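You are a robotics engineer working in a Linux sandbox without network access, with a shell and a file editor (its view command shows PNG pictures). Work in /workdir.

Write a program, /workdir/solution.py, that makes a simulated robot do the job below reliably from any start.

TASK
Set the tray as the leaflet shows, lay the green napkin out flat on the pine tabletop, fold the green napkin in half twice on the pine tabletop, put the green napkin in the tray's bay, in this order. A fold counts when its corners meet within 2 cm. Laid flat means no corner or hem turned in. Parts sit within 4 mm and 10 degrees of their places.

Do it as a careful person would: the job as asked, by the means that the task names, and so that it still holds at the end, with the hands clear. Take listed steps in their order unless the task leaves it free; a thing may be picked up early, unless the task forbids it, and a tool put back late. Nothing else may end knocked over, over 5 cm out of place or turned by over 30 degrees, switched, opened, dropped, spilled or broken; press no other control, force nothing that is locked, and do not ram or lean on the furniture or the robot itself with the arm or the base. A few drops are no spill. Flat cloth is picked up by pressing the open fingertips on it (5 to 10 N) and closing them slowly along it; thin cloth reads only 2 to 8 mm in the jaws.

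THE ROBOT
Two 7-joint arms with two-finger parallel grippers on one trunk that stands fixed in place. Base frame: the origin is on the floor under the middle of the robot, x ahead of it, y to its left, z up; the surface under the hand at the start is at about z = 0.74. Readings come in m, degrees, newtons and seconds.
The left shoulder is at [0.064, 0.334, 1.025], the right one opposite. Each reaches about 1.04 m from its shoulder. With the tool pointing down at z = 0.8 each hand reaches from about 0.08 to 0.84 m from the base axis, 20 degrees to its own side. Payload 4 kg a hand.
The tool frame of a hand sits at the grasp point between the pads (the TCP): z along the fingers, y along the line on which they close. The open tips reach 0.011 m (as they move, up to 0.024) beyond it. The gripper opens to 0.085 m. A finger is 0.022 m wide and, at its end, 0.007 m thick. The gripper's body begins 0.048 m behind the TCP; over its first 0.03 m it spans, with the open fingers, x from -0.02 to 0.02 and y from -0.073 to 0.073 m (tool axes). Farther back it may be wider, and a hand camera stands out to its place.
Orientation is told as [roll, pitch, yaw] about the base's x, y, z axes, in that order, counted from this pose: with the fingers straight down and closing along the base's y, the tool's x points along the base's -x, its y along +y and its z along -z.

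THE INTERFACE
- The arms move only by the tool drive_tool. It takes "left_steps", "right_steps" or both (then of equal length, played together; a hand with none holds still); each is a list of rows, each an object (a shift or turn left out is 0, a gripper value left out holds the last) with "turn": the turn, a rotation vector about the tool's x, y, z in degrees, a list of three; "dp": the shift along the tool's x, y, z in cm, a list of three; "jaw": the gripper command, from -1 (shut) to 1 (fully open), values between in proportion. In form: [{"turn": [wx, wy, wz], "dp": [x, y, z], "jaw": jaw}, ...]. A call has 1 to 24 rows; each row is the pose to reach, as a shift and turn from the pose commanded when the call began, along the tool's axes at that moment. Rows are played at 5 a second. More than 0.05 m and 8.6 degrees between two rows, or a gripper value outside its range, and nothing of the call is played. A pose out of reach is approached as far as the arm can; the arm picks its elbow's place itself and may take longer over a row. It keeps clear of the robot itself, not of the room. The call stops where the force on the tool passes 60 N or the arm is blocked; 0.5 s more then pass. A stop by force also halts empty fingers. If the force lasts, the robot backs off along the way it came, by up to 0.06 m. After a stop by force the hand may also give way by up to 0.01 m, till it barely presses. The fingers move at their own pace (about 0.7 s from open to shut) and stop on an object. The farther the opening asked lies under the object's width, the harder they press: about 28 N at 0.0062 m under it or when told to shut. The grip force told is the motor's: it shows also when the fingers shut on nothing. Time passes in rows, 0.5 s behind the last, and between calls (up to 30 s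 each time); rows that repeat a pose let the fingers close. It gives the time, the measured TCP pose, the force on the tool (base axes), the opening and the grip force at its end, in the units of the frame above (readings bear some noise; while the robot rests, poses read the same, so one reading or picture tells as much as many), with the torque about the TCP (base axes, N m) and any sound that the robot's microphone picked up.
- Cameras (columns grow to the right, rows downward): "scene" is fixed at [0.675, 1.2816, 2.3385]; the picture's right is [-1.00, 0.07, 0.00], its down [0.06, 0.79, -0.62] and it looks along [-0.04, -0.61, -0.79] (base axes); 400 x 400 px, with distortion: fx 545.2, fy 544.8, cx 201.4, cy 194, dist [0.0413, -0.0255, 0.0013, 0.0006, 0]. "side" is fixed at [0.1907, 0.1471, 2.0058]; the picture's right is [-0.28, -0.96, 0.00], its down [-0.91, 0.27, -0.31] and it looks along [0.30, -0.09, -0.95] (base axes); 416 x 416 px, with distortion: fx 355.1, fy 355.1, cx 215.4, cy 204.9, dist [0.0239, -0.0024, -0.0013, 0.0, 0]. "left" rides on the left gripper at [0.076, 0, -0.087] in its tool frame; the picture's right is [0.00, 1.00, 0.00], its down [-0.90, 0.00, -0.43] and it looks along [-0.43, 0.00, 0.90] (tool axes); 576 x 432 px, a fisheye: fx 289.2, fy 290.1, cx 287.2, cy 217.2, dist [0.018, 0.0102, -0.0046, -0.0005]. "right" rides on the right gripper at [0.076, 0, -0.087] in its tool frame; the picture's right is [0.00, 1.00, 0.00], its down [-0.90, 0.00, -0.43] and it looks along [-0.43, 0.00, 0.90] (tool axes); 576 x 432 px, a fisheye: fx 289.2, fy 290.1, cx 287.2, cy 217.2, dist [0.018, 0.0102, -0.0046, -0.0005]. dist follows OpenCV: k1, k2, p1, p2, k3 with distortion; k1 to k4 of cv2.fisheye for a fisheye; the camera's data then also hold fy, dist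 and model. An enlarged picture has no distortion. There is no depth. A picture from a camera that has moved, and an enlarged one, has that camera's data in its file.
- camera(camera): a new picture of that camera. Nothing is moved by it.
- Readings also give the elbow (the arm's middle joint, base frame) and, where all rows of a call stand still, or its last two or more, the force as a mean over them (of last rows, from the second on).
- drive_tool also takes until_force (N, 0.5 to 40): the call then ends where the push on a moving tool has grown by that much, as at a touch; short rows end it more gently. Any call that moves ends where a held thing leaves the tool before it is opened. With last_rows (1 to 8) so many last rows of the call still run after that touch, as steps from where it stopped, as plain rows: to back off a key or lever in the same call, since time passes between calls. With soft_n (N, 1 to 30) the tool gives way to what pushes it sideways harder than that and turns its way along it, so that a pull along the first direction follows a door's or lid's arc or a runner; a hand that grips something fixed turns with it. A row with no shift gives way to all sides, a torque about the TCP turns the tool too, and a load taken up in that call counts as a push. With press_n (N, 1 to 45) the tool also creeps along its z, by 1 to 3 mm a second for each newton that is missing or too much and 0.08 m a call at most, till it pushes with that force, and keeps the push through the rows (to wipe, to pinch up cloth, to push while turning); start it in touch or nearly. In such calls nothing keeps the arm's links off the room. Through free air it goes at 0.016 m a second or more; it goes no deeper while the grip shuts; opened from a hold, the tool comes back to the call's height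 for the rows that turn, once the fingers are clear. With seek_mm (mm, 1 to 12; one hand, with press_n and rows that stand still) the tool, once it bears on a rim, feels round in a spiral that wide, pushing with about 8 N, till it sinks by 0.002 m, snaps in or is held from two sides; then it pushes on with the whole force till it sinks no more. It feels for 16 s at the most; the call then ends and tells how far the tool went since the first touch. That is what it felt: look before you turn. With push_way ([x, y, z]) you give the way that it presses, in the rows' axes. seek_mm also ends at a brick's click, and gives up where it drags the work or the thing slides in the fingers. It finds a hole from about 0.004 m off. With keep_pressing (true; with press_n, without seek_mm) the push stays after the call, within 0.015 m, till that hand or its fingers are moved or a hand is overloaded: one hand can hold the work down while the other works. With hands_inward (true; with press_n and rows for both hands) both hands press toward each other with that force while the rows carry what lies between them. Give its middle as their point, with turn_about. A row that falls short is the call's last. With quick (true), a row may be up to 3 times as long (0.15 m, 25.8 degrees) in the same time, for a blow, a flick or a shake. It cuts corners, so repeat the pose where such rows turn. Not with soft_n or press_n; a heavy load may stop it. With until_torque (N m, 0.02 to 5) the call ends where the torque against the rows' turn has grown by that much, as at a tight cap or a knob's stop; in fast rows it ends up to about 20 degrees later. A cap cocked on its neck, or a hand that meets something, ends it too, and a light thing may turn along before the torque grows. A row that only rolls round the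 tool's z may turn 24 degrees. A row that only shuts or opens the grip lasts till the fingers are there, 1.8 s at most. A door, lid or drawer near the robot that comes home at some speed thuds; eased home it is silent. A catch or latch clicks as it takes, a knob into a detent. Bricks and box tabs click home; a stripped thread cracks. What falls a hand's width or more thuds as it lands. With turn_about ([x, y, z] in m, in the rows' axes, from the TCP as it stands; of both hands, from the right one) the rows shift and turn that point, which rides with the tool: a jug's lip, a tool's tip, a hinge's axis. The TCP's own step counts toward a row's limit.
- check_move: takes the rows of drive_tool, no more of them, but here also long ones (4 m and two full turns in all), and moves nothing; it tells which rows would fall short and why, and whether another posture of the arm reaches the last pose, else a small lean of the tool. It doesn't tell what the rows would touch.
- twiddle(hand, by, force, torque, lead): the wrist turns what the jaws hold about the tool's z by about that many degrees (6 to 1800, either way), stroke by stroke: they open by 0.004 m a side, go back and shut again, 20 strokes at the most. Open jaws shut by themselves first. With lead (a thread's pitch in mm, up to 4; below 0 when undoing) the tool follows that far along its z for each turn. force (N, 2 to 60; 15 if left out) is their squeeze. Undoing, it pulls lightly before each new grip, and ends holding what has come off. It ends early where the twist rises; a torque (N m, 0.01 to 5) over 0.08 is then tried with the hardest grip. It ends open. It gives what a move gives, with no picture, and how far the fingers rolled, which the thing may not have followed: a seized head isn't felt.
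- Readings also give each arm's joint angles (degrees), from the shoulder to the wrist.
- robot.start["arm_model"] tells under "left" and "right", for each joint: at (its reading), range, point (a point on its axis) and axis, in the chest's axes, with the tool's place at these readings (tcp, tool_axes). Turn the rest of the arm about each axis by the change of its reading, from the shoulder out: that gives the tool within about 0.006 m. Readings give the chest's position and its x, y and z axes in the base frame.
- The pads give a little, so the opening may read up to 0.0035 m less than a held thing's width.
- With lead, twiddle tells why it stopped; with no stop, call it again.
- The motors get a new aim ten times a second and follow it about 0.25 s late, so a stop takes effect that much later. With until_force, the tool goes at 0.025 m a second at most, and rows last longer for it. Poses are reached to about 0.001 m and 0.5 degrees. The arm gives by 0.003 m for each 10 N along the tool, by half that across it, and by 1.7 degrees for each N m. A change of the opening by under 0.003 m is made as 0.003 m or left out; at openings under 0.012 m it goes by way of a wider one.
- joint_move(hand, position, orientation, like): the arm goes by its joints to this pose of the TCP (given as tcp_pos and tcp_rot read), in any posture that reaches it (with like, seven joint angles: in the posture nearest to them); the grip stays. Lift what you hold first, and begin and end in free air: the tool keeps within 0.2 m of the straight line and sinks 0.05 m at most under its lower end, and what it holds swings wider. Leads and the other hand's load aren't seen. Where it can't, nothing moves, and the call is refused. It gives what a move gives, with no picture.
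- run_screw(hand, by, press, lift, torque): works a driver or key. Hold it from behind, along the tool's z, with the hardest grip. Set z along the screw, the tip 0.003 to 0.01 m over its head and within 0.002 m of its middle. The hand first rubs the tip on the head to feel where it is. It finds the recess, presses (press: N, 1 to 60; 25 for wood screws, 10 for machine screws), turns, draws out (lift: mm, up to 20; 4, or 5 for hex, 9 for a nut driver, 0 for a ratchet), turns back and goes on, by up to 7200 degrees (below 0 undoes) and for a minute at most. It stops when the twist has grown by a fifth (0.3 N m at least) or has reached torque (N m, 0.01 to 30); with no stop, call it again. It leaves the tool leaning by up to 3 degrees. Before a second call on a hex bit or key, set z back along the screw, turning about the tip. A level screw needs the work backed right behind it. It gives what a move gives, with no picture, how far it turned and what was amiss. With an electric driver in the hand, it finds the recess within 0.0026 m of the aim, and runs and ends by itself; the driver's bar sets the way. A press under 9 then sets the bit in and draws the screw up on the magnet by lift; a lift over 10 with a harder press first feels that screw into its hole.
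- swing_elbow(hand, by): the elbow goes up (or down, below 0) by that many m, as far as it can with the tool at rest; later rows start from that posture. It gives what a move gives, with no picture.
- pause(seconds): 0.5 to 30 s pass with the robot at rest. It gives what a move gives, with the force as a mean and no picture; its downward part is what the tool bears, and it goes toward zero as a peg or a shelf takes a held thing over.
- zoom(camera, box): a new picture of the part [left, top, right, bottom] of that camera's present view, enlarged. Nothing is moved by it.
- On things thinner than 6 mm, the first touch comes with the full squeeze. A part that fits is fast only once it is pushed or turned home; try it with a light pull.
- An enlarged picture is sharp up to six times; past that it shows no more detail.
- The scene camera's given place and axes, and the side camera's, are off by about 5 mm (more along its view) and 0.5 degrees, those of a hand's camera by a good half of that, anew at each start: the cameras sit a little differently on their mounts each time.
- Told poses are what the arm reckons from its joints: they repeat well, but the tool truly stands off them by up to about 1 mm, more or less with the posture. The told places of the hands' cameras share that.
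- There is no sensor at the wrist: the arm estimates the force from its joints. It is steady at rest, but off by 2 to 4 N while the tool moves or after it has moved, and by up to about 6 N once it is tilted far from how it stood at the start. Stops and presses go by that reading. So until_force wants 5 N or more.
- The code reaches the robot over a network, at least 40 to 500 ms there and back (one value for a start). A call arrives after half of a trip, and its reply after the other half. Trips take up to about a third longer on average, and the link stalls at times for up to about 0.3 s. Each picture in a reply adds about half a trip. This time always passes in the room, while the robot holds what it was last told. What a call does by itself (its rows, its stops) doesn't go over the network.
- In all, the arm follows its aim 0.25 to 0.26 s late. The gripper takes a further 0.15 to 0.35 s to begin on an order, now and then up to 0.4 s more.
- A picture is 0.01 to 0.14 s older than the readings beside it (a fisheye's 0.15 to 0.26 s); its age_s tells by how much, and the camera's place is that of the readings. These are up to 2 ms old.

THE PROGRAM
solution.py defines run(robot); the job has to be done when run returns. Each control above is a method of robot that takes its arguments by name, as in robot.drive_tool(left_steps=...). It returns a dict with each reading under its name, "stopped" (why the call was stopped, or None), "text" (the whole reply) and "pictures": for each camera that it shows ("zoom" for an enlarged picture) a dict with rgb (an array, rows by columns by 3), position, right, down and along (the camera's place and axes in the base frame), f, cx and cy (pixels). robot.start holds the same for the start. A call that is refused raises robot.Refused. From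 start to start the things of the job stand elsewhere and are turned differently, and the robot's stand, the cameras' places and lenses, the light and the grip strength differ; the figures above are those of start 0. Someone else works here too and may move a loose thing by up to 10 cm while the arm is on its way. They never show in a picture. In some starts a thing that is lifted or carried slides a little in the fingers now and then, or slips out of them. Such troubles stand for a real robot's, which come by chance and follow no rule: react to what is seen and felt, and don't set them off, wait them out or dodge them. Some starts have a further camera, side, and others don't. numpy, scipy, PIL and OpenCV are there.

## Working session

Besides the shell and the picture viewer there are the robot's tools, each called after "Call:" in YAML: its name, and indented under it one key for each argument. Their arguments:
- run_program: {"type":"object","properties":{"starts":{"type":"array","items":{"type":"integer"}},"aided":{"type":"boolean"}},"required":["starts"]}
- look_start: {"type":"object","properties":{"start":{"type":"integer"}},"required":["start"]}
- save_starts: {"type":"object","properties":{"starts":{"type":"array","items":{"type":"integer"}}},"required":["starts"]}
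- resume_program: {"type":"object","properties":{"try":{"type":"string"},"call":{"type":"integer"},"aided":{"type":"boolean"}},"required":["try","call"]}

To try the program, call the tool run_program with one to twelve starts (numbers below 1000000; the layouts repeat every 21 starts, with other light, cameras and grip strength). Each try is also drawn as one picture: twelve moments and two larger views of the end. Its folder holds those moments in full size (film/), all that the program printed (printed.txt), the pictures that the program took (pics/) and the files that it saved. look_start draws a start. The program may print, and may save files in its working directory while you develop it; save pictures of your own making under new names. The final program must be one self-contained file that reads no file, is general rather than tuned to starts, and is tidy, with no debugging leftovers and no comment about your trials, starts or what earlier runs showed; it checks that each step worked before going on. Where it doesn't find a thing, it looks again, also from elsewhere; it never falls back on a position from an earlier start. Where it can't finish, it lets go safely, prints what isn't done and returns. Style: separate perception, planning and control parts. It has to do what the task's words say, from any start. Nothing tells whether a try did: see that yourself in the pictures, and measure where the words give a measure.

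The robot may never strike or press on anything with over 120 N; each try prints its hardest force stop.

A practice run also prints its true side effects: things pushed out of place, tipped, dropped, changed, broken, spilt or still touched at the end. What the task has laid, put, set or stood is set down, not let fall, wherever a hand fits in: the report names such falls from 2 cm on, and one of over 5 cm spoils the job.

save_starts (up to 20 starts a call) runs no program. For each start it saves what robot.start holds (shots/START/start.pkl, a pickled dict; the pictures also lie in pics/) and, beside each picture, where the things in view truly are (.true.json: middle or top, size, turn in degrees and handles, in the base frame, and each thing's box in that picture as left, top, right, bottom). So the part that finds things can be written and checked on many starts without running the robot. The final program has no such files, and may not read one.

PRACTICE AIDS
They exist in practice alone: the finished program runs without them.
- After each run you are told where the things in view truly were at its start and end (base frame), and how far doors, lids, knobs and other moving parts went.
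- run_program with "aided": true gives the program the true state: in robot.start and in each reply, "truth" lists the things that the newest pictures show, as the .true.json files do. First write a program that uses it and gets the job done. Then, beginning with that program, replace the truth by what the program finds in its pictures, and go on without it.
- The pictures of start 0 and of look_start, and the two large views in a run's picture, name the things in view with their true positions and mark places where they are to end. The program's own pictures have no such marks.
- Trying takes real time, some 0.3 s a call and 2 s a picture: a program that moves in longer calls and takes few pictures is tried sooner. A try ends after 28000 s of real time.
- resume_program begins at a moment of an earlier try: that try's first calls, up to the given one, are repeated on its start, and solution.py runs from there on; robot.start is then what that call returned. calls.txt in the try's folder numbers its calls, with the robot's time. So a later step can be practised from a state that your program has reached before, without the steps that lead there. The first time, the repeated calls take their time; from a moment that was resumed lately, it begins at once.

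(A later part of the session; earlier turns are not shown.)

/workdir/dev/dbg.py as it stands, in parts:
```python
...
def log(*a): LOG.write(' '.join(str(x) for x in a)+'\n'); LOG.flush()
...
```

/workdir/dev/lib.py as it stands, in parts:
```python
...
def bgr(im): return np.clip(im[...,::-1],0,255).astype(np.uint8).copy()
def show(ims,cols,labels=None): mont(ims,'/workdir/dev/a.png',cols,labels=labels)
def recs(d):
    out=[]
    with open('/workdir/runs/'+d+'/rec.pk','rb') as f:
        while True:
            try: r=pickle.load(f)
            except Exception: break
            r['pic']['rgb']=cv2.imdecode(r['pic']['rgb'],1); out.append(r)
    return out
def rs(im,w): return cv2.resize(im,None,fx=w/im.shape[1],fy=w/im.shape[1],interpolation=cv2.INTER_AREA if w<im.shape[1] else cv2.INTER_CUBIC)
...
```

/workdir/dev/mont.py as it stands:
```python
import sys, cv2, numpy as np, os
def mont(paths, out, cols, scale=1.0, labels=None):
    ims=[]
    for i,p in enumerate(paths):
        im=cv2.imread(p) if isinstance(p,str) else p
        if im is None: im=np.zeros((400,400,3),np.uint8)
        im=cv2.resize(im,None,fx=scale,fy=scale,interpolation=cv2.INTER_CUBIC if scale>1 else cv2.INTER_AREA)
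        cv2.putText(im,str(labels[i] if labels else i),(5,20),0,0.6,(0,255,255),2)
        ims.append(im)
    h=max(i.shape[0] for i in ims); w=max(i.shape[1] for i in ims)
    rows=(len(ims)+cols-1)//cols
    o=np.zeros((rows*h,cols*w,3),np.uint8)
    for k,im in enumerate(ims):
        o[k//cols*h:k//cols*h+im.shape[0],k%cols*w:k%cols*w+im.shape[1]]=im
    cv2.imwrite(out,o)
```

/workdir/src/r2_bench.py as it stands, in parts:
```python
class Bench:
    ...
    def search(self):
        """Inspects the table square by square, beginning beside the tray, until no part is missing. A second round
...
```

Call:
run_program:
  starts: [400,402,404,406,408,410,412,414]
  aided: true

```text
start 400: the program ran to its end; ended at 571 s after 295 calls; force stops 0; side effects: none; picture: runs/040_start400/film.png
truly, at the start (base frame, m): copper cup middle [0.538, -0.326, 0.76], turned -163.0 degrees; copper cup middle [0.67, -0.309, 0.76], turned -92.0 degrees; salt shaker middle [0.78, -0.417, 0.769], turned 62.0 degrees; pepper shaker middle [0.64, -0.226, 0.769], turned -43.0 degrees; mini white pumpkin middle [0.563, -0.245, 0.76], turned 74.0 degrees; mini orange pumpkin middle [0.453, -0.255, 0.761], turned -104.0 degrees; thanks card middle [0.784, -0.289, 0.776], turned -87.0 degrees; votive candle middle [0.454, -0.333, 0.774], turned 83.0 degrees; votive candle middle [0.469, -0.428, 0.774], turned 79.0 degrees; green napkin middle [0.61, 0.215, 0.741], its own corners [[0.467, 0.428, 0.741], [0.403, 0.08, 0.741], [0.747, 0.048, 0.781], [0.81, 0.354, 0.744]], 100% lying open; pine tabletop top [0.69, 0.1, 0.74], turned -90.0 degrees; tray's bay top [0.534, -0.07, 0.748], turned -90.0 degrees; guest tray middle [0.595, -0.07, 0.753], turned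 -90.0 degrees; tray leaflet middle [0.895, 0.105, 0.873], turned -90.0 degrees; card block middle [0.784, -0.289, 0.748], turned -87.0 degrees
truly, at the end (base frame, m): copper cup middle [0.733, 0.004, 0.776], turned -170.0 degrees; copper cup middle [0.733, -0.145, 0.776], turned -92.0 degrees; salt shaker middle [0.78, -0.417, 0.769], turned 62.0 degrees; pepper shaker middle [0.64, -0.226, 0.769], turned -43.0 degrees; mini white pumpkin middle [0.563, -0.245, 0.76], turned 74.0 degrees; mini orange pumpkin middle [0.453, -0.255, 0.761], turned -104.0 degrees; thanks card middle [0.784, -0.289, 0.776], turned -87.0 degrees; votive candle middle [0.595, 0.109, 0.758], turned 162.0 degrees; votive candle middle [0.734, 0.004, 0.794], turned 79.0 degrees; green napkin middle [0.61, 0.215, 0.741], its own corners [[0.467, 0.428, 0.741], [0.403, 0.079, 0.741], [0.744, 0.048, 0.779], [0.81, 0.354, 0.744]], 100% lying open; pine tabletop top [0.69, 0.1, 0.74], turned -90.0 degrees; tray's bay top [0.534, -0.07, 0.748], turned -90.0 degrees; tray leaflet middle [0.895, 0.105, 0.873], turned -90.0 degrees; guest tray middle [0.595, -0.07, 0.753], turned -90.0 degrees; card block middle [0.784, -0.289, 0.748], turned -87.0 degrees

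start 402: the program ran to its end; ended at 776 s after 427 calls; force stops 0; side effects: none; picture: runs/040_start402/film.png
truly, at the start (base frame, m): copper cup middle [0.64, -0.374, 0.76], turned 73.0 degrees; copper cup middle [0.725, -0.387, 0.76], turned -166.0 degrees; salt shaker middle [0.552, -0.313, 0.769], turned 109.0 degrees; pepper shaker middle [0.511, -0.372, 0.769], turned -161.0 degrees; mini white pumpkin middle [0.642, -0.237, 0.76], turned 88.0 degrees; mini orange pumpkin middle [0.547, -0.222, 0.761], turned -93.0 degrees; thanks card middle [0.737, -0.261, 0.776], turned -110.0 degrees; votive candle middle [0.477, -0.278, 0.774], turned -119.0 degrees; votive candle middle [0.967, -0.246, 0.774], turned -9.0 degrees; green napkin middle [0.589, 0.269, 0.74], its own corners [[0.392, 0.416, 0.713], [0.443, 0.069, 0.741], [0.789, 0.126, 0.741], [0.726, 0.473, 0.741]], 100% lying open; pine tabletop top [0.74, 0.1, 0.74], turned -90.0 degrees; tray's bay top [0.584, -0.07, 0.748], turned -90.0 degrees; card block middle [0.737, -0.261, 0.748], turned -110.0 degrees; guest tray middle [0.645, -0.07, 0.753], turned -90.0 degrees
truly, at the end (base frame, m): copper cup middle [0.783, 0.004, 0.776], turned -11.0 degrees; copper cup middle [0.783, -0.144, 0.776], turned 123.0 degrees; salt shaker middle [0.724, 0.011, 0.785], turned 152.0 degrees; pepper shaker middle [0.726, -0.151, 0.785], turned -162.0 degrees; mini white pumpkin middle [0.725, -0.043, 0.776], turned -89.0 degrees; mini orange pumpkin middle [0.725, -0.097, 0.777], turned -90.0 degrees; thanks card middle [0.787, -0.069, 0.786], turned -90.0 degrees; votive candle middle [0.783, 0.005, 0.794], turned -149.0 degrees; votive candle middle [0.784, -0.145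, 0.794], turned -19.0 degrees; green napkin middle [0.589, 0.269, 0.74], its own corners [[0.392, 0.416, 0.713], [0.443, 0.069, 0.741], [0.789, 0.126, 0.741], [0.726, 0.473, 0.741]], 100% lying open; pine tabletop top [0.74, 0.1, 0.74], turned -90.0 degrees; tray's bay top [0.584, -0.07, 0.748], turned -90.0 degrees; guest tray middle [0.645, -0.07, 0.753], turned -90.0 degrees; card block middle [0.737, -0.262, 0.748], turned -110.0 degrees; tray leaflet middle [0.943, 0.054, 0.873], turned -89.0 degrees

start 404: the program ran to its end; ended at 637 s after 351 calls; force stops 0; side effects: none; picture: runs/040_start404/film.png
truly, at the start (base frame, m): copper cup middle [0.712, -0.355, 0.76], turned -81.0 degrees; copper cup middle [0.793, -0.422, 0.76], turned 95.0 degrees; salt shaker middle [0.677, -0.426, 0.769], turned -126.0 degrees; pepper shaker middle [0.543, -0.457, 0.769], turned -40.0 degrees; mini white pumpkin middle [0.515, -0.229, 0.76], turned 24.0 degrees; mini orange pumpkin middle [0.641, -0.226, 0.761], turned -86.0 degrees; thanks card middle [0.873, -0.305, 0.776], turned -56.0 degrees; votive candle middle [0.582, -0.39, 0.774], turned -141.0 degrees; votive candle middle [0.726, -0.225, 0.774], turned -30.0 degrees; green napkin middle [0.58, 0.285, 0.739], its own corners [[0.398, 0.392, 0.675], [0.472, 0.062, 0.741], [0.802, 0.182, 0.741], [0.676, 0.512, 0.741]], 100% lying open; pine tabletop top [0.74, 0.1, 0.74], turned -90.0 degrees; tray's bay top [0.584, -0.07, 0.748], turned -90.0 degrees; guest tray middle [0.645, -0.07, 0.753], turned -90.0 degrees
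truly, at the end (base frame, m): copper cup middle [0.783, 0.004, 0.776], turned 25.0 degrees; copper cup middle [0.783, -0.144, 0.776], turned 74.0 degrees; salt shaker middle [0.725, 0.01, 0.785], turned 159.0 degrees; pepper shaker middle [0.726, -0.151, 0.785], turned 0.0 degrees; mini white pumpkin middle [0.725, -0.043, 0.776], turned -90.0 degrees; mini orange pumpkin middle [0.724, -0.096, 0.777], turned -92.0 degrees; thanks card middle [0.787, -0.071, 0.786], turned -90.0 degrees; votive candle middle [0.784, 0.003, 0.794], turned -140.0 degrees; votive candle middle [0.783, -0.144, 0.794], turned -30.0 degrees; green napkin middle [0.58, 0.285, 0.739], its own corners [[0.398, 0.392, 0.675], [0.472, 0.062, 0.741], [0.802, 0.182, 0.741], [0.676, 0.512, 0.741]], 100% lying open; pine tabletop top [0.74, 0.1, 0.74], turned -90.0 degrees; tray's bay top [0.584, -0.07, 0.748], turned -90.0 degrees; guest tray middle [0.645, -0.07, 0.753], turned -90.0 degrees; card block middle [0.873, -0.305, 0.748], turned -56.0 degrees; tray leaflet middle [0.949, 0.05, 0.873], turned -90.0 degrees

start 406: the program ran to its end; ended at 396 s after 198 calls; force stops 0; side effects: none; picture: runs/040_start406/film.png
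truly, at the start (base frame, m): copper cup middle [0.383, -0.336, 0.76], turned -115.0 degrees; copper cup middle [0.587, -0.254, 0.76], turned 168.0 degrees; salt shaker middle [0.516, -0.291, 0.769], turned 90.0 degrees; pepper shaker middle [0.454, -0.352, 0.769], turned -86.0 degrees; mini white pumpkin middle [0.367, -0.241, 0.76], turned 33.0 degrees; mini orange pumpkin middle [0.459, -0.267, 0.761], turned -92.0 degrees; thanks card middle [0.703, -0.28, 0.776], turned -91.0 degrees; votive candle middle [0.804, -0.21, 0.774], turned 124.0 degrees; votive candle middle [0.613, -0.352, 0.774], turned 24.0 degrees; green napkin middle [0.524, 0.246, 0.74], its own corners [[0.307, 0.384, 0.741], [0.387, 0.04, 0.748], [0.73, 0.113, 0.741], [0.65, 0.457, 0.741]], 100% lying open; pine tabletop top [0.64, 0.1, 0.74], turned -90.0 degrees; tray's bay top [0.484, -0.07, 0.748], turned -90.0 degrees; card block middle [0.703, -0.28, 0.748], turned -91.0 degrees; guest tray middle [0.545, -0.07, 0.753], turned -90.0 degrees; tray leaflet middle [0.849, 0.05, 0.873], turned -90.0 degrees
truly, at the end (base frame, m): copper cup middle [0.683, 0.003, 0.776], turned 113.0 degrees; copper cup middle [0.682, -0.144, 0.776], turned 116.0 degrees; salt shaker middle [0.516, -0.291, 0.769], turned 90.0 degrees; pepper shaker middle [0.454, -0.352, 0.769], turned -86.0 degrees; mini white pumpkin middle [0.367, -0.241, 0.76], turned 33.0 degrees; mini orange pumpkin middle [0.456, -0.277, 0.761], turned -86.0 degrees; thanks card middle [0.703, -0.28, 0.776], turned -91.0 degrees; votive candle middle [0.804, -0.21, 0.774], turned 124.0 degrees; votive candle middle [0.683, 0.002, 0.794], turned 24.0 degrees; green napkin middle [0.524, 0.246, 0.74], its own corners [[0.307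, 0.384, 0.741], [0.387, 0.04, 0.748], [0.73, 0.113, 0.741], [0.65, 0.457, 0.741]], 100% lying open; pine tabletop top [0.64, 0.1, 0.74], turned -90.0 degrees; tray's bay top [0.484, -0.07, 0.748], turned -90.0 degrees; card block middle [0.703, -0.28, 0.748], turned -91.0 degrees; tray leaflet middle [0.849, 0.05, 0.873], turned -90.0 degrees; guest tray middle [0.545, -0.07, 0.753], turned -90.0 degrees

start 408: the program ran to its end; ended at 828 s after 387 calls; force stops 0; side effects: none; picture: runs/040_start408/film.png
truly, at the start (base frame, m): copper cup middle [0.536, -0.496, 0.76], turned -11.0 degrees; copper cup middle [0.706, -0.47, 0.76], turned -20.0 degrees; salt shaker middle [0.561, -0.399, 0.769], turned -147.0 degrees; pepper shaker middle [0.397, -0.317, 0.769], turned 172.0 degrees; mini white pumpkin middle [0.475, -0.363, 0.76], turned 77.0 degrees; mini orange pumpkin middle [0.459, -0.294, 0.761], turned -85.0 degrees; thanks card middle [0.72, -0.319, 0.776], turned -116.0 degrees; votive candle middle [0.447, -0.439, 0.774], turned -134.0 degrees; votive candle middle [0.53, -0.296, 0.774], turned 135.0 degrees; green napkin middle [0.527, 0.244, 0.74], its own corners [[0.425, 0.48, 0.741], [0.301, 0.151, 0.734], [0.623, 0.018, 0.741], [0.75, 0.348, 0.741]], 100% lying open; pine tabletop top [0.64, 0.05, 0.74], turned -90.0 degrees; tray's bay top [0.484, -0.12, 0.748], turned -90.0 degrees; guest tray middle [0.545, -0.12, 0.753], turned -90.0 degrees; tray leaflet middle [0.841, 0.002, 0.873], turned -90.0 degrees; card block middle [0.72, -0.319, 0.748], turned -116.0 degrees
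truly, at the end (base frame, m): copper cup middle [0.683, -0.047, 0.776], turned -119.0 degrees; copper cup middle [0.683, -0.194, 0.776], turned -84.0 degrees; salt shaker middle [0.561, -0.399, 0.769], turned -147.0 degrees; pepper shaker middle [0.397, -0.317, 0.769], turned 172.0 degrees; mini white pumpkin middle [0.531, -0.262, 0.759], turned 3.0 degrees; mini orange pumpkin middle [0.459, -0.294, 0.761], turned -85.0 degrees; thanks card middle [0.686, -0.12, 0.786], turned -90.0 degrees; votive candle middle [0.683, -0.047, 0.794], turned -20.0 degrees; votive candle middle [0.684, -0.193, 0.794], turned 135.0 degrees; green napkin middle [0.527, 0.244, 0.74], its own corners [[0.425, 0.48, 0.741], [0.301, 0.151, 0.734], [0.623, 0.018, 0.741], [0.75, 0.348, 0.741]], 100% lying open; pine tabletop top [0.64, 0.05, 0.74], turned -90.0 degrees; tray's bay top [0.484, -0.12, 0.748], turned -90.0 degrees; tray leaflet middle [0.841, 0.002, 0.873], turned -90.0 degrees; guest tray middle [0.545, -0.12, 0.753], turned -90.0 degrees; card block middle [0.72, -0.319, 0.748], turned -116.0 degrees

start 410: the program ran to its end; ended at 602 s after 345 calls; force stops 0; side effects: none; picture: runs/040_start410/film.png
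truly, at the start (base frame, m): copper cup middle [0.535, -0.532, 0.76], turned -39.0 degrees; copper cup middle [0.641, -0.358, 0.76], turned -1.0 degrees; salt shaker middle [0.421, -0.343, 0.769], turned -52.0 degrees; pepper shaker middle [0.4, -0.451, 0.769], turned -128.0 degrees; mini white pumpkin middle [0.751, -0.452, 0.76], turned 46.0 degrees; mini orange pumpkin middle [0.506, -0.343, 0.761], turned -93.0 degrees; thanks card middle [0.841, -0.331, 0.776], turned -127.0 degrees; votive candle middle [0.58, -0.35, 0.774], turned -103.0 degrees; votive candle middle [0.644, -0.45, 0.774], turned 24.0 degrees; green napkin middle [0.579, 0.159, 0.74], its own corners [[0.397, 0.34, 0.741], [0.402, -0.013, 0.741], [0.752, -0.015, 0.741], [0.748, 0.338, 0.741]], 100% lying open; pine tabletop top [0.69, 0.0, 0.74], turned -90.0 degrees; tray's bay top [0.534, -0.17, 0.748], turned -90.0 degrees; guest tray middle [0.595, -0.17, 0.753], turned -90.0 degrees; tray leaflet middle [0.899, -0.05, 0.873], turned -90.0 degrees
truly, at the end (base frame, m): copper cup middle [0.732, -0.097, 0.776], turned -38.0 degrees; copper cup middle [0.733, -0.244, 0.776], turned -1.0 degrees; salt shaker middle [0.421, -0.343, 0.769], turned -52.0 degrees; pepper shaker middle [0.4, -0.451, 0.769], turned -128.0 degrees; mini white pumpkin middle [0.584, -0.169, 0.764], turned -82.0 degrees; mini orange pumpkin middle [0.506, -0.343, 0.761], turned -93.0 degrees; thanks card middle [0.737, -0.17, 0.786], turned -90.0 degrees; votive candle middle [0.732, -0.098, 0.794], turned -162.0 degrees; votive candle middle [0.734, -0.244, 0.794], turned 120.0 degrees; green napkin middle [0.579, 0.159, 0.74], its own corners [[0.397, 0.34, 0.741], [0.402, -0.013, 0.741], [0.752, -0.015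, 0.741], [0.748, 0.338, 0.741]], 100% lying open; pine tabletop top [0.69, 0.0, 0.74], turned -90.0 degrees; tray's bay top [0.534, -0.17, 0.748], turned -90.0 degrees; guest tray middle [0.595, -0.17, 0.753], turned -90.0 degrees

start 412: the program ran to its end; ended at 658 s after 367 calls; force stops 0; side effects: none; picture: runs/040_start412/film.png
truly, at the start (base frame, m): copper cup middle [0.784, -0.321, 0.76], turned -102.0 degrees; copper cup middle [0.621, -0.323, 0.76], turned -176.0 degrees; salt shaker middle [0.567, -0.222, 0.769], turned -25.0 degrees; pepper shaker middle [0.4, -0.276, 0.769], turned -156.0 degrees; mini white pumpkin middle [0.394, -0.371, 0.76], turned 72.0 degrees; mini orange pumpkin middle [0.468, -0.265, 0.761], turned -83.0 degrees; thanks card middle [0.784, -0.198, 0.776], turned -126.0 degrees; votive candle middle [0.537, -0.283, 0.774], turned -179.0 degrees; votive candle middle [0.698, -0.379, 0.774], turned -86.0 degrees; green napkin middle [0.503, 0.274, 0.74], its own corners [[0.378, 0.499, 0.741], [0.296, 0.158, 0.717], [0.621, 0.059, 0.741], [0.715, 0.399, 0.741]], 100% lying open; pine tabletop top [0.64, 0.1, 0.74], turned -90.0 degrees; tray's bay top [0.484, -0.07, 0.748], turned -90.0 degrees; guest tray middle [0.545, -0.07, 0.753], turned -90.0 degrees; tray leaflet middle [0.844, 0.126, 0.873], turned -91.0 degrees; card block middle [0.784, -0.198, 0.748], turned -126.0 degrees
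truly, at the end (base frame, m): copper cup middle [0.684, -0.144, 0.776], turned 144.0 degrees; copper cup middle [0.683, 0.003, 0.776], turned -176.0 degrees; salt shaker middle [0.567, -0.222, 0.769], turned -25.0 degrees; pepper shaker middle [0.4, -0.276, 0.769], turned -156.0 degrees; mini white pumpkin middle [0.488, -0.024, 0.764], turned -16.0 degrees; mini orange pumpkin middle [0.468, -0.265, 0.761], turned -83.0 degrees; thanks card middle [0.688, -0.07, 0.786], turned -90.0 degrees; votive candle middle [0.683, 0.003, 0.794], turned -180.0 degrees; votive candle middle [0.683, -0.143, 0.794], turned -147.0 degrees; green napkin middle [0.503, 0.274, 0.74], its own corners [[0.378, 0.499, 0.741], [0.296, 0.158, 0.717], [0.621, 0.059, 0.741], [0.715, 0.399, 0.741]], 100% lying open; pine tabletop top [0.64, 0.1, 0.74], turned -90.0 degrees; tray's bay top [0.484, -0.07, 0.748], turned -90.0 degrees; guest tray middle [0.545, -0.07, 0.753], turned -90.0 degrees

start 414: the program ran to its end; ended at 805 s after 434 calls; force stops 0; side effects: none; picture: runs/040_start414/film.png
truly, at the start (base frame, m): copper cup middle [0.393, -0.366, 0.76], turned 88.0 degrees; copper cup middle [0.576, -0.309, 0.76], turned 65.0 degrees; salt shaker middle [0.407, -0.25, 0.769], turned -78.0 degrees; pepper shaker middle [0.601, -0.432, 0.769], turned -162.0 degrees; mini white pumpkin middle [0.467, -0.413, 0.76], turned -144.0 degrees; mini orange pumpkin middle [0.499, -0.248, 0.761], turned -95.0 degrees; thanks card middle [0.749, -0.31, 0.776], turned -109.0 degrees; votive candle middle [0.862, -0.257, 0.774], turned -27.0 degrees; votive candle middle [0.738, -0.436, 0.774], turned -114.0 degrees; green napkin middle [0.552, 0.317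, 0.74], its own corners [[0.379, 0.506, 0.741], [0.366, 0.153, 0.741], [0.717, 0.134, 0.741], [0.729, 0.487, 0.741]], 100% lying open; pine tabletop top [0.64, 0.1, 0.74], turned -90.0 degrees; tray's bay top [0.484, -0.07, 0.748], turned -90.0 degrees; guest tray middle [0.545, -0.07, 0.753], turned -90.0 degrees; card block middle [0.749, -0.31, 0.748], turned -109.0 degrees; tray leaflet middle [0.849, 0.05, 0.873], turned -90.0 degrees
truly, at the end (base frame, m): copper cup middle [0.682, 0.004, 0.776], turned 178.0 degrees; copper cup middle [0.684, -0.144, 0.776], turned 41.0 degrees; salt shaker middle [0.626, 0.01, 0.785], turned 168.0 degrees; pepper shaker middle [0.603, -0.283, 0.756], turned 39.0 degrees; mini white pumpkin middle [0.625, -0.042, 0.776], turned -89.0 degrees; mini orange pumpkin middle [0.626, -0.098, 0.777], turned -91.0 degrees; thanks card middle [0.687, -0.07, 0.786], turned -90.0 degrees; votive candle middle [0.684, -0.143, 0.794], turned -104.0 degrees; votive candle middle [0.682, 0.004, 0.794], turned -113.0 degrees; green napkin middle [0.552, 0.317, 0.74], its own corners [[0.379, 0.506, 0.741], [0.366, 0.153, 0.741], [0.717, 0.134, 0.741], [0.729, 0.487, 0.741]], 100% lying open; pine tabletop top [0.64, 0.1, 0.74], turned -90.0 degrees; tray's bay top [0.484, -0.07, 0.748], turned -90.0 degrees; guest tray middle [0.545, -0.07, 0.753], turned -90.0 degrees; card block middle [0.749, -0.309, 0.748], turned -108.0 degrees; tray leaflet middle [0.849, 0.05, 0.873], turned -90.0 degrees
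```

```bash
cd /workdir; cat > dev/dsum.sh <<'E'
#!/bin/bash
cd /workdir; for d in runs/$1_*; do echo "== ${d#runs/}"; grep -E "DROP|LYING|PRINT|Error|stop |REFUSED|FAIL|TROUBLE" $d/log.txt | sed -E 's/, /,/g; s/ search([0-9]+) [a-z0-9,]*/ S\1/g; s/ T \[[^]]*\] [-0-9.]+//g; s/ E[0-9]+//g; s/ h[0-9]+\/[0-9]+\/[0-9]+//; s/ seen [0-9.]+ \[[^]]*\] -?[0-9]+ set (\[[^]]*\]|None)//; s/ gap 0.0 / /; s/LOST at \[[^]]*\]//; s/ t[0-9]+ n/ n/; s/Not done.*//; s/ +/ /g' | cut -c1-${2:-230}; done
E
chmod +x dev/dsum.sh; dev/dsum.sh 040
```

```text
== 040_start400
votican k18 look 1.0 [-2,2,0] g60/-10/-30 gap 0.0356 DROP az-123 [([2,177,18],90),([-124,-360,34],0)] FAIL n87
votican k48 S22 TROUBLE no votive candle was found votican k70 S22 TROUBLE no votive candle was found votican k92 S22 TROUBLE no votive candle was found
PRINT Stopped because no votive candle was found. 
== 040_start402
E52 coppcup k7 S3 look 1.0 [-1,1,0] g30/-20/0 gap 0.0449 DROP az-123 [([79,18,44],68),([82,-319,20],0)] FAIL n49
coppcup k14 look 0.69 LYING az-126 t90 [2,6,5,'tilt',68] g-126/36/0 top1.3 gap 0.0449 gap 0.0449 [([-10,-5,57],22),([82,-317,20],0)] FAIL n68
coppcup k22 look 0.96 [-2,0,0] g0/-10/0 gap 0.0446 DROP az-88 [([141,73,36],0),([119,-110,48],92)] FAIL n109
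coppcup k26 look 0.58 LYING az-180 t89 [9,4,1,'tilt',92] g168/36/0 top0.0 g-89/36/0 top2.6 gap 0.0446 gap 0.0446 [([140,72,36],0),([-62,-1,53],0)] FAIL n142
whitpum k47 look 0.88 [-3,1,0,-1] g-120/-10/183 gap 0.0383 DROP az107 [([83,-80,35],106)] FAIL n243
whitpum k52 look 0.96 LYING az-96 t85 [-3,-1,10,3,'tilt',106] g-96/36/0 top2.2 gap 0.0363 gap 0.0363 [([-9,-60,46],169)] FAIL n266
whitpum k58 look 0.96 LYING az-64 t89 [-4,3,1,2,'tilt',90] g-64/30/0 top3.7 gap 0.0376 stand h-64 [58,78,28,44,28,84,-119] [0,0,-1] gap 0.0376 [([-12,-3,51],2)] FAIL n284
oranpum k67 look 0.83 [-3,1,0,0] g-70/0/3 gap 0.0363 DROP az-94 [([-2,-50,27],83)] FAIL n323
oranpum k72 look 0.89 LYING az-87 t80 [-3,5,0,-8,'tilt',83] g-87/36/0 top5.0 gap 0.037 gap 0.037 [([-11,-52,52],4)] FAIL n342
 stop 376 stopped in row 13 (right hand): the arm was blocked (upper arm on some [-22. 14. -19. 90. 5. 76. 2.] [-27. 52. -43. 88. -31. 42. 100.] [0.1529,0.3729,1.4331] [0.3511,-0.487,1.285] [0.4613,0.3787,1.0494] [0.621,-0.1112,0.
saltsha k81 look 1.0 [-1,1,0] g50/-20/-10 gap 0.0314 TROUBLE the right hand fell short of its goal: stopped in row 13 (right hand): the arm was blocked (upper arm on something outside); the commanded pose is now the measured one g
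TROUBLE tray done
PRINT Stopped because tray done. 
== 040_start404
E5 coppcup k7 S3 look 0.94 [-2,0,0] g30/-20/0 gap 0.0456 DROP az105 [([38,-233,23],90),([149,-353,20],0)] FAIL n48
 stop 66 carry coppcup stopped in row 16 (right hand): the arm was blocked (upper arm on some [-3. 13. 5. 91. -1. 76. 9.] [-22. 67. -41. 74. -15. 58. 112.] [0.1558,0.3409,1.434] [0.4169,-0.479,1.19] [0.4604,0.3797,1.05] [0.5898,-0
coppcup k14 look 0.81 LYING az-77 t90 [0,0,0,'tilt',90] g-77/22/0 top0.1 g102/22/0 top3.2 gap 0.0452 TROUBLE the right hand fell short of its goal: stopped in row 16 (right hand): the arm was blocked (upper arm on something outsid
coppcup k23 look 0.98 [-1,0,0] g0/-10/0 gap 0.0456 DROP az124 [([139,74,36],0),([142,-78,45],31)] OK n116
whitpum k39 look 0.8 [-2,0,0,0] g110/-10/-113 gap 0.038 DROP az-81 [([7,-7,28],0)] FAIL n206
oranpum k49 look 0.81 [-1,0,0,0] g-60/0/-3 gap 0.036 DROP az169 [([82,-29,37],0)] FAIL n248
saltsha k59 look 1.0 [-1,0,0] g10/-20/-10 gap 0.0312 DROP az-54 [([22,-160,16],90)] FAIL n288
saltsha k63 look 0.79 LYING az-58 t90 [-1,0,0,'tilt',90] g-58/22/0 top3.8 gap 0.0316 stand h-58 [70,84,54,52,10,76,-110] [-1,1,0] gap 0.0316 [([-13,1,60],2)] FAIL n307
TROUBLE tray done
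PRINT Stopped because tray done. 
== 040_start406
E104 coppcup k7 S3 look 1.0 [-1,0,0] g-80/-10/80 gap 0.0456 DROP az81 [([-82,-167,20],0),([43,-186,20],0)] FAIL n48
coppcup k18 S1 look 1.0 [-1,0,0] g-30/0/0 gap 0.0449 DROP az-75 [([139,73,36],0),([83,-90,47],70)] FAIL n88
coppcup k23 look 0.63 LYING az-77 t90 [-1,-5,2,'tilt',70] g-77/30/0 top2.1 gap 0.0452 stand h-77 [65,78,39,48,11,94,-123] [-1,0,0] gap 0.0452 [([138,73,36],0),([-13,-2,48],19)] FAIL n108
votican k35 look 1.0 [-2,1,0] g-130/20/20 MOVED FAIL n150
votican k37 look 1.0 [-2,0,0] g-130/20/20 MOVED FAIL n157
votican k39 look 1.0 [-2,0,0] g-130/20/20 MOVED FAIL n163
votican k41 look 1.0 [-2,0,0] g-130/20/20 MOVED FAIL n169
votican k43 look 1.0 [-2,0,0] g-130/20/20 MOVED FAIL n176
votican k45 look 1.0 [-2,0,0] g-130/20/20 MOVED FAIL n182
votican k47 look 1.0 [-2,1,0] g-130/20/20 MOVED FAIL n189
votican k49 look 1.0 [-2,0,0] g-130/20/20 MOVED FAIL n196
TROUBLE the votive candle could not be set
PRINT Stopped because the votive candle could not be set. 
== 040_start408
E47 coppcup k7 S2 look 1.0 [0,1,0] g0/0/0 gap 0.0449 DROP az90 [([63,-233,23],90),([162,-352,20],0)] FAIL n48
coppcup k13 look 0.82 LYING az-84 t89 [0,1,0,'tilt',90] g-96/14/0 top0.1 g108/22/0 top3.4 gap 0.0455 stand h127 [-21,80,-44,66,-10,84,126] [-1,0,-2] gap 0.0455 [([-63,-1,49],0),([163,-350,20],0)] FAIL n74
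coppcup k22 look 0.96 [-1,1,0] g0/0/0 gap 0.0451 DROP az109 [([140,72,36],0),([110,-204,20],0)] FAIL n112
votican k30 look 1.0 [-1,1,0] g0/0/0 gap 0.0356 DROP az55 [([-61,-326,18],90),([-13,-176,34],0)] FAIL n150
votican k34 look 0.73 LYING az54 t90 [-3,-2,0,'tilt',90] g54/14/0 top5.4 gap 0.0361 stand h114 [-23,79,-35,66,-29,83,130] [0,0,0] gap 0.0361 [([-13,-1,67],2),([-14,-177,34],0)] FAIL n172
whitpum k50 look 0.88 [-2,1,0,-1] g80/0/-165 gap 0.0381 DROP az93 [([-12,-143,19],92)] FAIL n246
whitpum k55 S22 TROUBLE no mini white pumpkin was found whitpum k77 S22 TROUBLE no mini white pumpkin was found whitpum k99 S22 TROUBLE no mini white pumpkin was found
PRINT Stopped because no mini white pumpkin was found. 
== 040_start410
votican k18 look 1.0 [-2,0,0] g0/-10/0 gap 0.0357 DROP az115 [([-1,-147,34],0),([51,-279,34],0)] FAIL n82
votican k26 look 1.0 [-2,0,0] g0/0/0 gap 0.0357 DROP az75 [([138,73,54],0),([57,-279,18],90)] FAIL n119
 stop 133 lost votican stopped in row 2 (right hand): the arm was blocked; the commanded pose [-17. 14. -13. 90. 3. 76. 4.] [-41. 65. -51. 83. -8. 56. 107.] [0.1549,0.365,1.4331] [0.3431,-0.5849,1.2041] [0.4605,0.3805,1.0498] [0.5
votican k30 look 0.81 LYING az72 t90 [-1,-3,0,'tilt',90] g72/36/0 top2.2 gap 0.0357 gap 0.0357 [([139,73,54],0),([-10,-46,73],2)] TROUBLE the right hand fell short of its goal: stopped in row 2 (right hand): the arm was blocked; t
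whitpum k43 look 0.91 [-2,0,0,0] g130/0/-135 gap 0.0376 DROP az-71 [([-9,1,24],153)] FAIL n203
whitpum k48 S5 S5 TROUBLE the mini white pumpkin did not show in a close look whitpum k66 S5 S5 TROUBLE the mini white pumpkin did not show in a close look whitpum k84 S16 S5 TROUBLE the mini white pumpkin did not show in a close 
PRINT Stopped because the mini white pumpkin did not show in a close look. 
== 040_start412
coppcup k14 look 0.94 [-1,0,0] g0/-10/0 gap 0.0449 DROP az-110 [([171,-90,49],90),([139,74,36],0)] FAIL n64
coppcup k18 S5 look 0.72 LYING az-102 t90 [-3,0,0,'tilt',90] g-102/36/0 top3.1 gap 0.0446 gap 0.0446 [([-12,1,49],4),([139,73,36],0)] FAIL n96
 stop 144 stopped in row 12 (right hand): the held thing left the tool; the comm
votican k35 look 1.0 [-2,0,0] g0/0/0 gap 0.0356 DROP az132 [([140,74,54],0),([172,-280,34],0)] FAIL n155
whitpum k47 look 0.86 [-2,-1,0,0] g80/0/-161 gap 0.0376 DROP az-34 [([33,-12,27],90)] FAIL n216
whitpum k52 look 0.96 LYING az-36 t89 [-4,2,0,176,'tilt',90] g144/30/0 top7.9 gap 0.0363 stand h143 [0,80,-38,49,-10,93,125] [0,0,0] gap 0.0363 [([-63,50,44],177)] FAIL n236
whitpum k56 S5 S5 TROUBLE the mini white pumpkin did not show in a close look whitpum k74 S5 S5 TROUBLE the mini white pumpkin did not show in a close look whitpum k92 S5 S5 S5 TROUBLE the mini white pumpkin did not show in a clos
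PRINT Stopped because the mini white pumpkin did not show in a close look. 
== 040_start414
coppcup k14 look 1.0 [0,1,0] g0/0/0 gap 0.0456 DROP az127 [([137,73,36],0),([108,-157,23],90)] FAIL n67
coppcup k18 look 0.84 LYING az-59 t90 [1,0,0,'tilt',90] g-59/14/0 top0.2 g120/22/0 top2.9 gap 0.0456 stand h140 [-8,83,-41,50,-11,96,127] [0,-1,0] gap 0.0456 [([137,72,36],0),([-63,0,53],1)] FAIL n93
votican k42 look 1.0 [-1,2,0] g0/-20/0 gap 0.0356 DROP az-149 [([158,-166,18],90),([137,73,54],0)] FAIL n177
votican k46 look 0.8 LYING az-150 t90 [6,5,0,'tilt',90] g-138/36/0 top8.7 gap 0.038 gap 0.0376 [([-11,-51,70],7),([138,73,54],0)] FAIL n200
whitpum k58 look 0.85 [0,1,0,-1] g-60/0/54 gap 0.0376 DROP az-67 [([3,-49,28],0)] FAIL n260
oranpum k68 look 0.82 [0,0,0,0] g-40/0/5 gap 0.0368 DROP az57 [([-52,-190,22],60)] FAIL n299
oranpum k73 look 0.91 LYING az64 t70 [-1,-4,-3,-13,'tilt',60] g64/36/0 top11.8 gap 0.0368 gap 0.0368 [([-12,-1,53],10)] FAIL n319
saltsha k82 look 0.97 [0,0,0] g-50/0/0 MOVED FAIL n343
saltsha k84 look 1.0 [1,1,0] g-90/-10/40 gap 0.0316 DROP az77 [([-143,-264,16],90)] FAIL n368
saltsha k90 look 0.68 LYING az74 t89 [-1,0,0,'tilt',90] g74/30/0 top3.9 gap 0.0316 stand h134 [-14,77,-47,63,-4,83,120] [0,0,-1] gap 0.0316 [([-63,0,61],0)] FAIL n388
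peppsha k98 look 1.0 [0,1,0] g50/0/0 gap 0.0312 DROP az-47 [([57,-213,16],90)] OK n432
TROUBLE tray done
PRINT Stopped because tray done. 
```

```bash
cd /workdir/dev; cat > t48.py <<'E'
from lib import *
ims=[];lab=[]
for a in sys.argv[2:]:
    d,ks=a.split(':'); R=recs(d if '_' in d else sys.argv[1]+'_start'+d)
    for k in ks.split(','):
        r=R[int(k)]; ims.append(rs(bgr(r['pic']['rgb']),260)); lab.append('%s:%s %s'%(d[-3:],k,r['tag'][:4]))
show(ims,6,lab)
E
python t48.py 040 406:35,36 414:83,-1 408:54 410:47,48,49 412:51,52,53,55,56 402:52,53,57,58,59; tail -4 ../runs/040_start414/log.txt | cut -c1-400
```

```text
peppsha k98 look 1.0 [0, 1, 0] E22 E32 E42 g50/0/0  gap 0.0312  DROP az-47 LOST at [29, -184, 121] gap 0.0 [([57, -213, 16], 90)] T [-1.1, 0.3] -0.0 seen 0.61 [0, 0] 0 set [21, 133, 22, 'tilt', 90] OK t802 n432
TROUBLE tray done
PRINT Stopped because tray done. Not done: setting the tray, laying the napkin flat, the first fold, the second fold, putting the napkin in the bay.
end t 804.9 cpu 87 elbow y -0.4639
```

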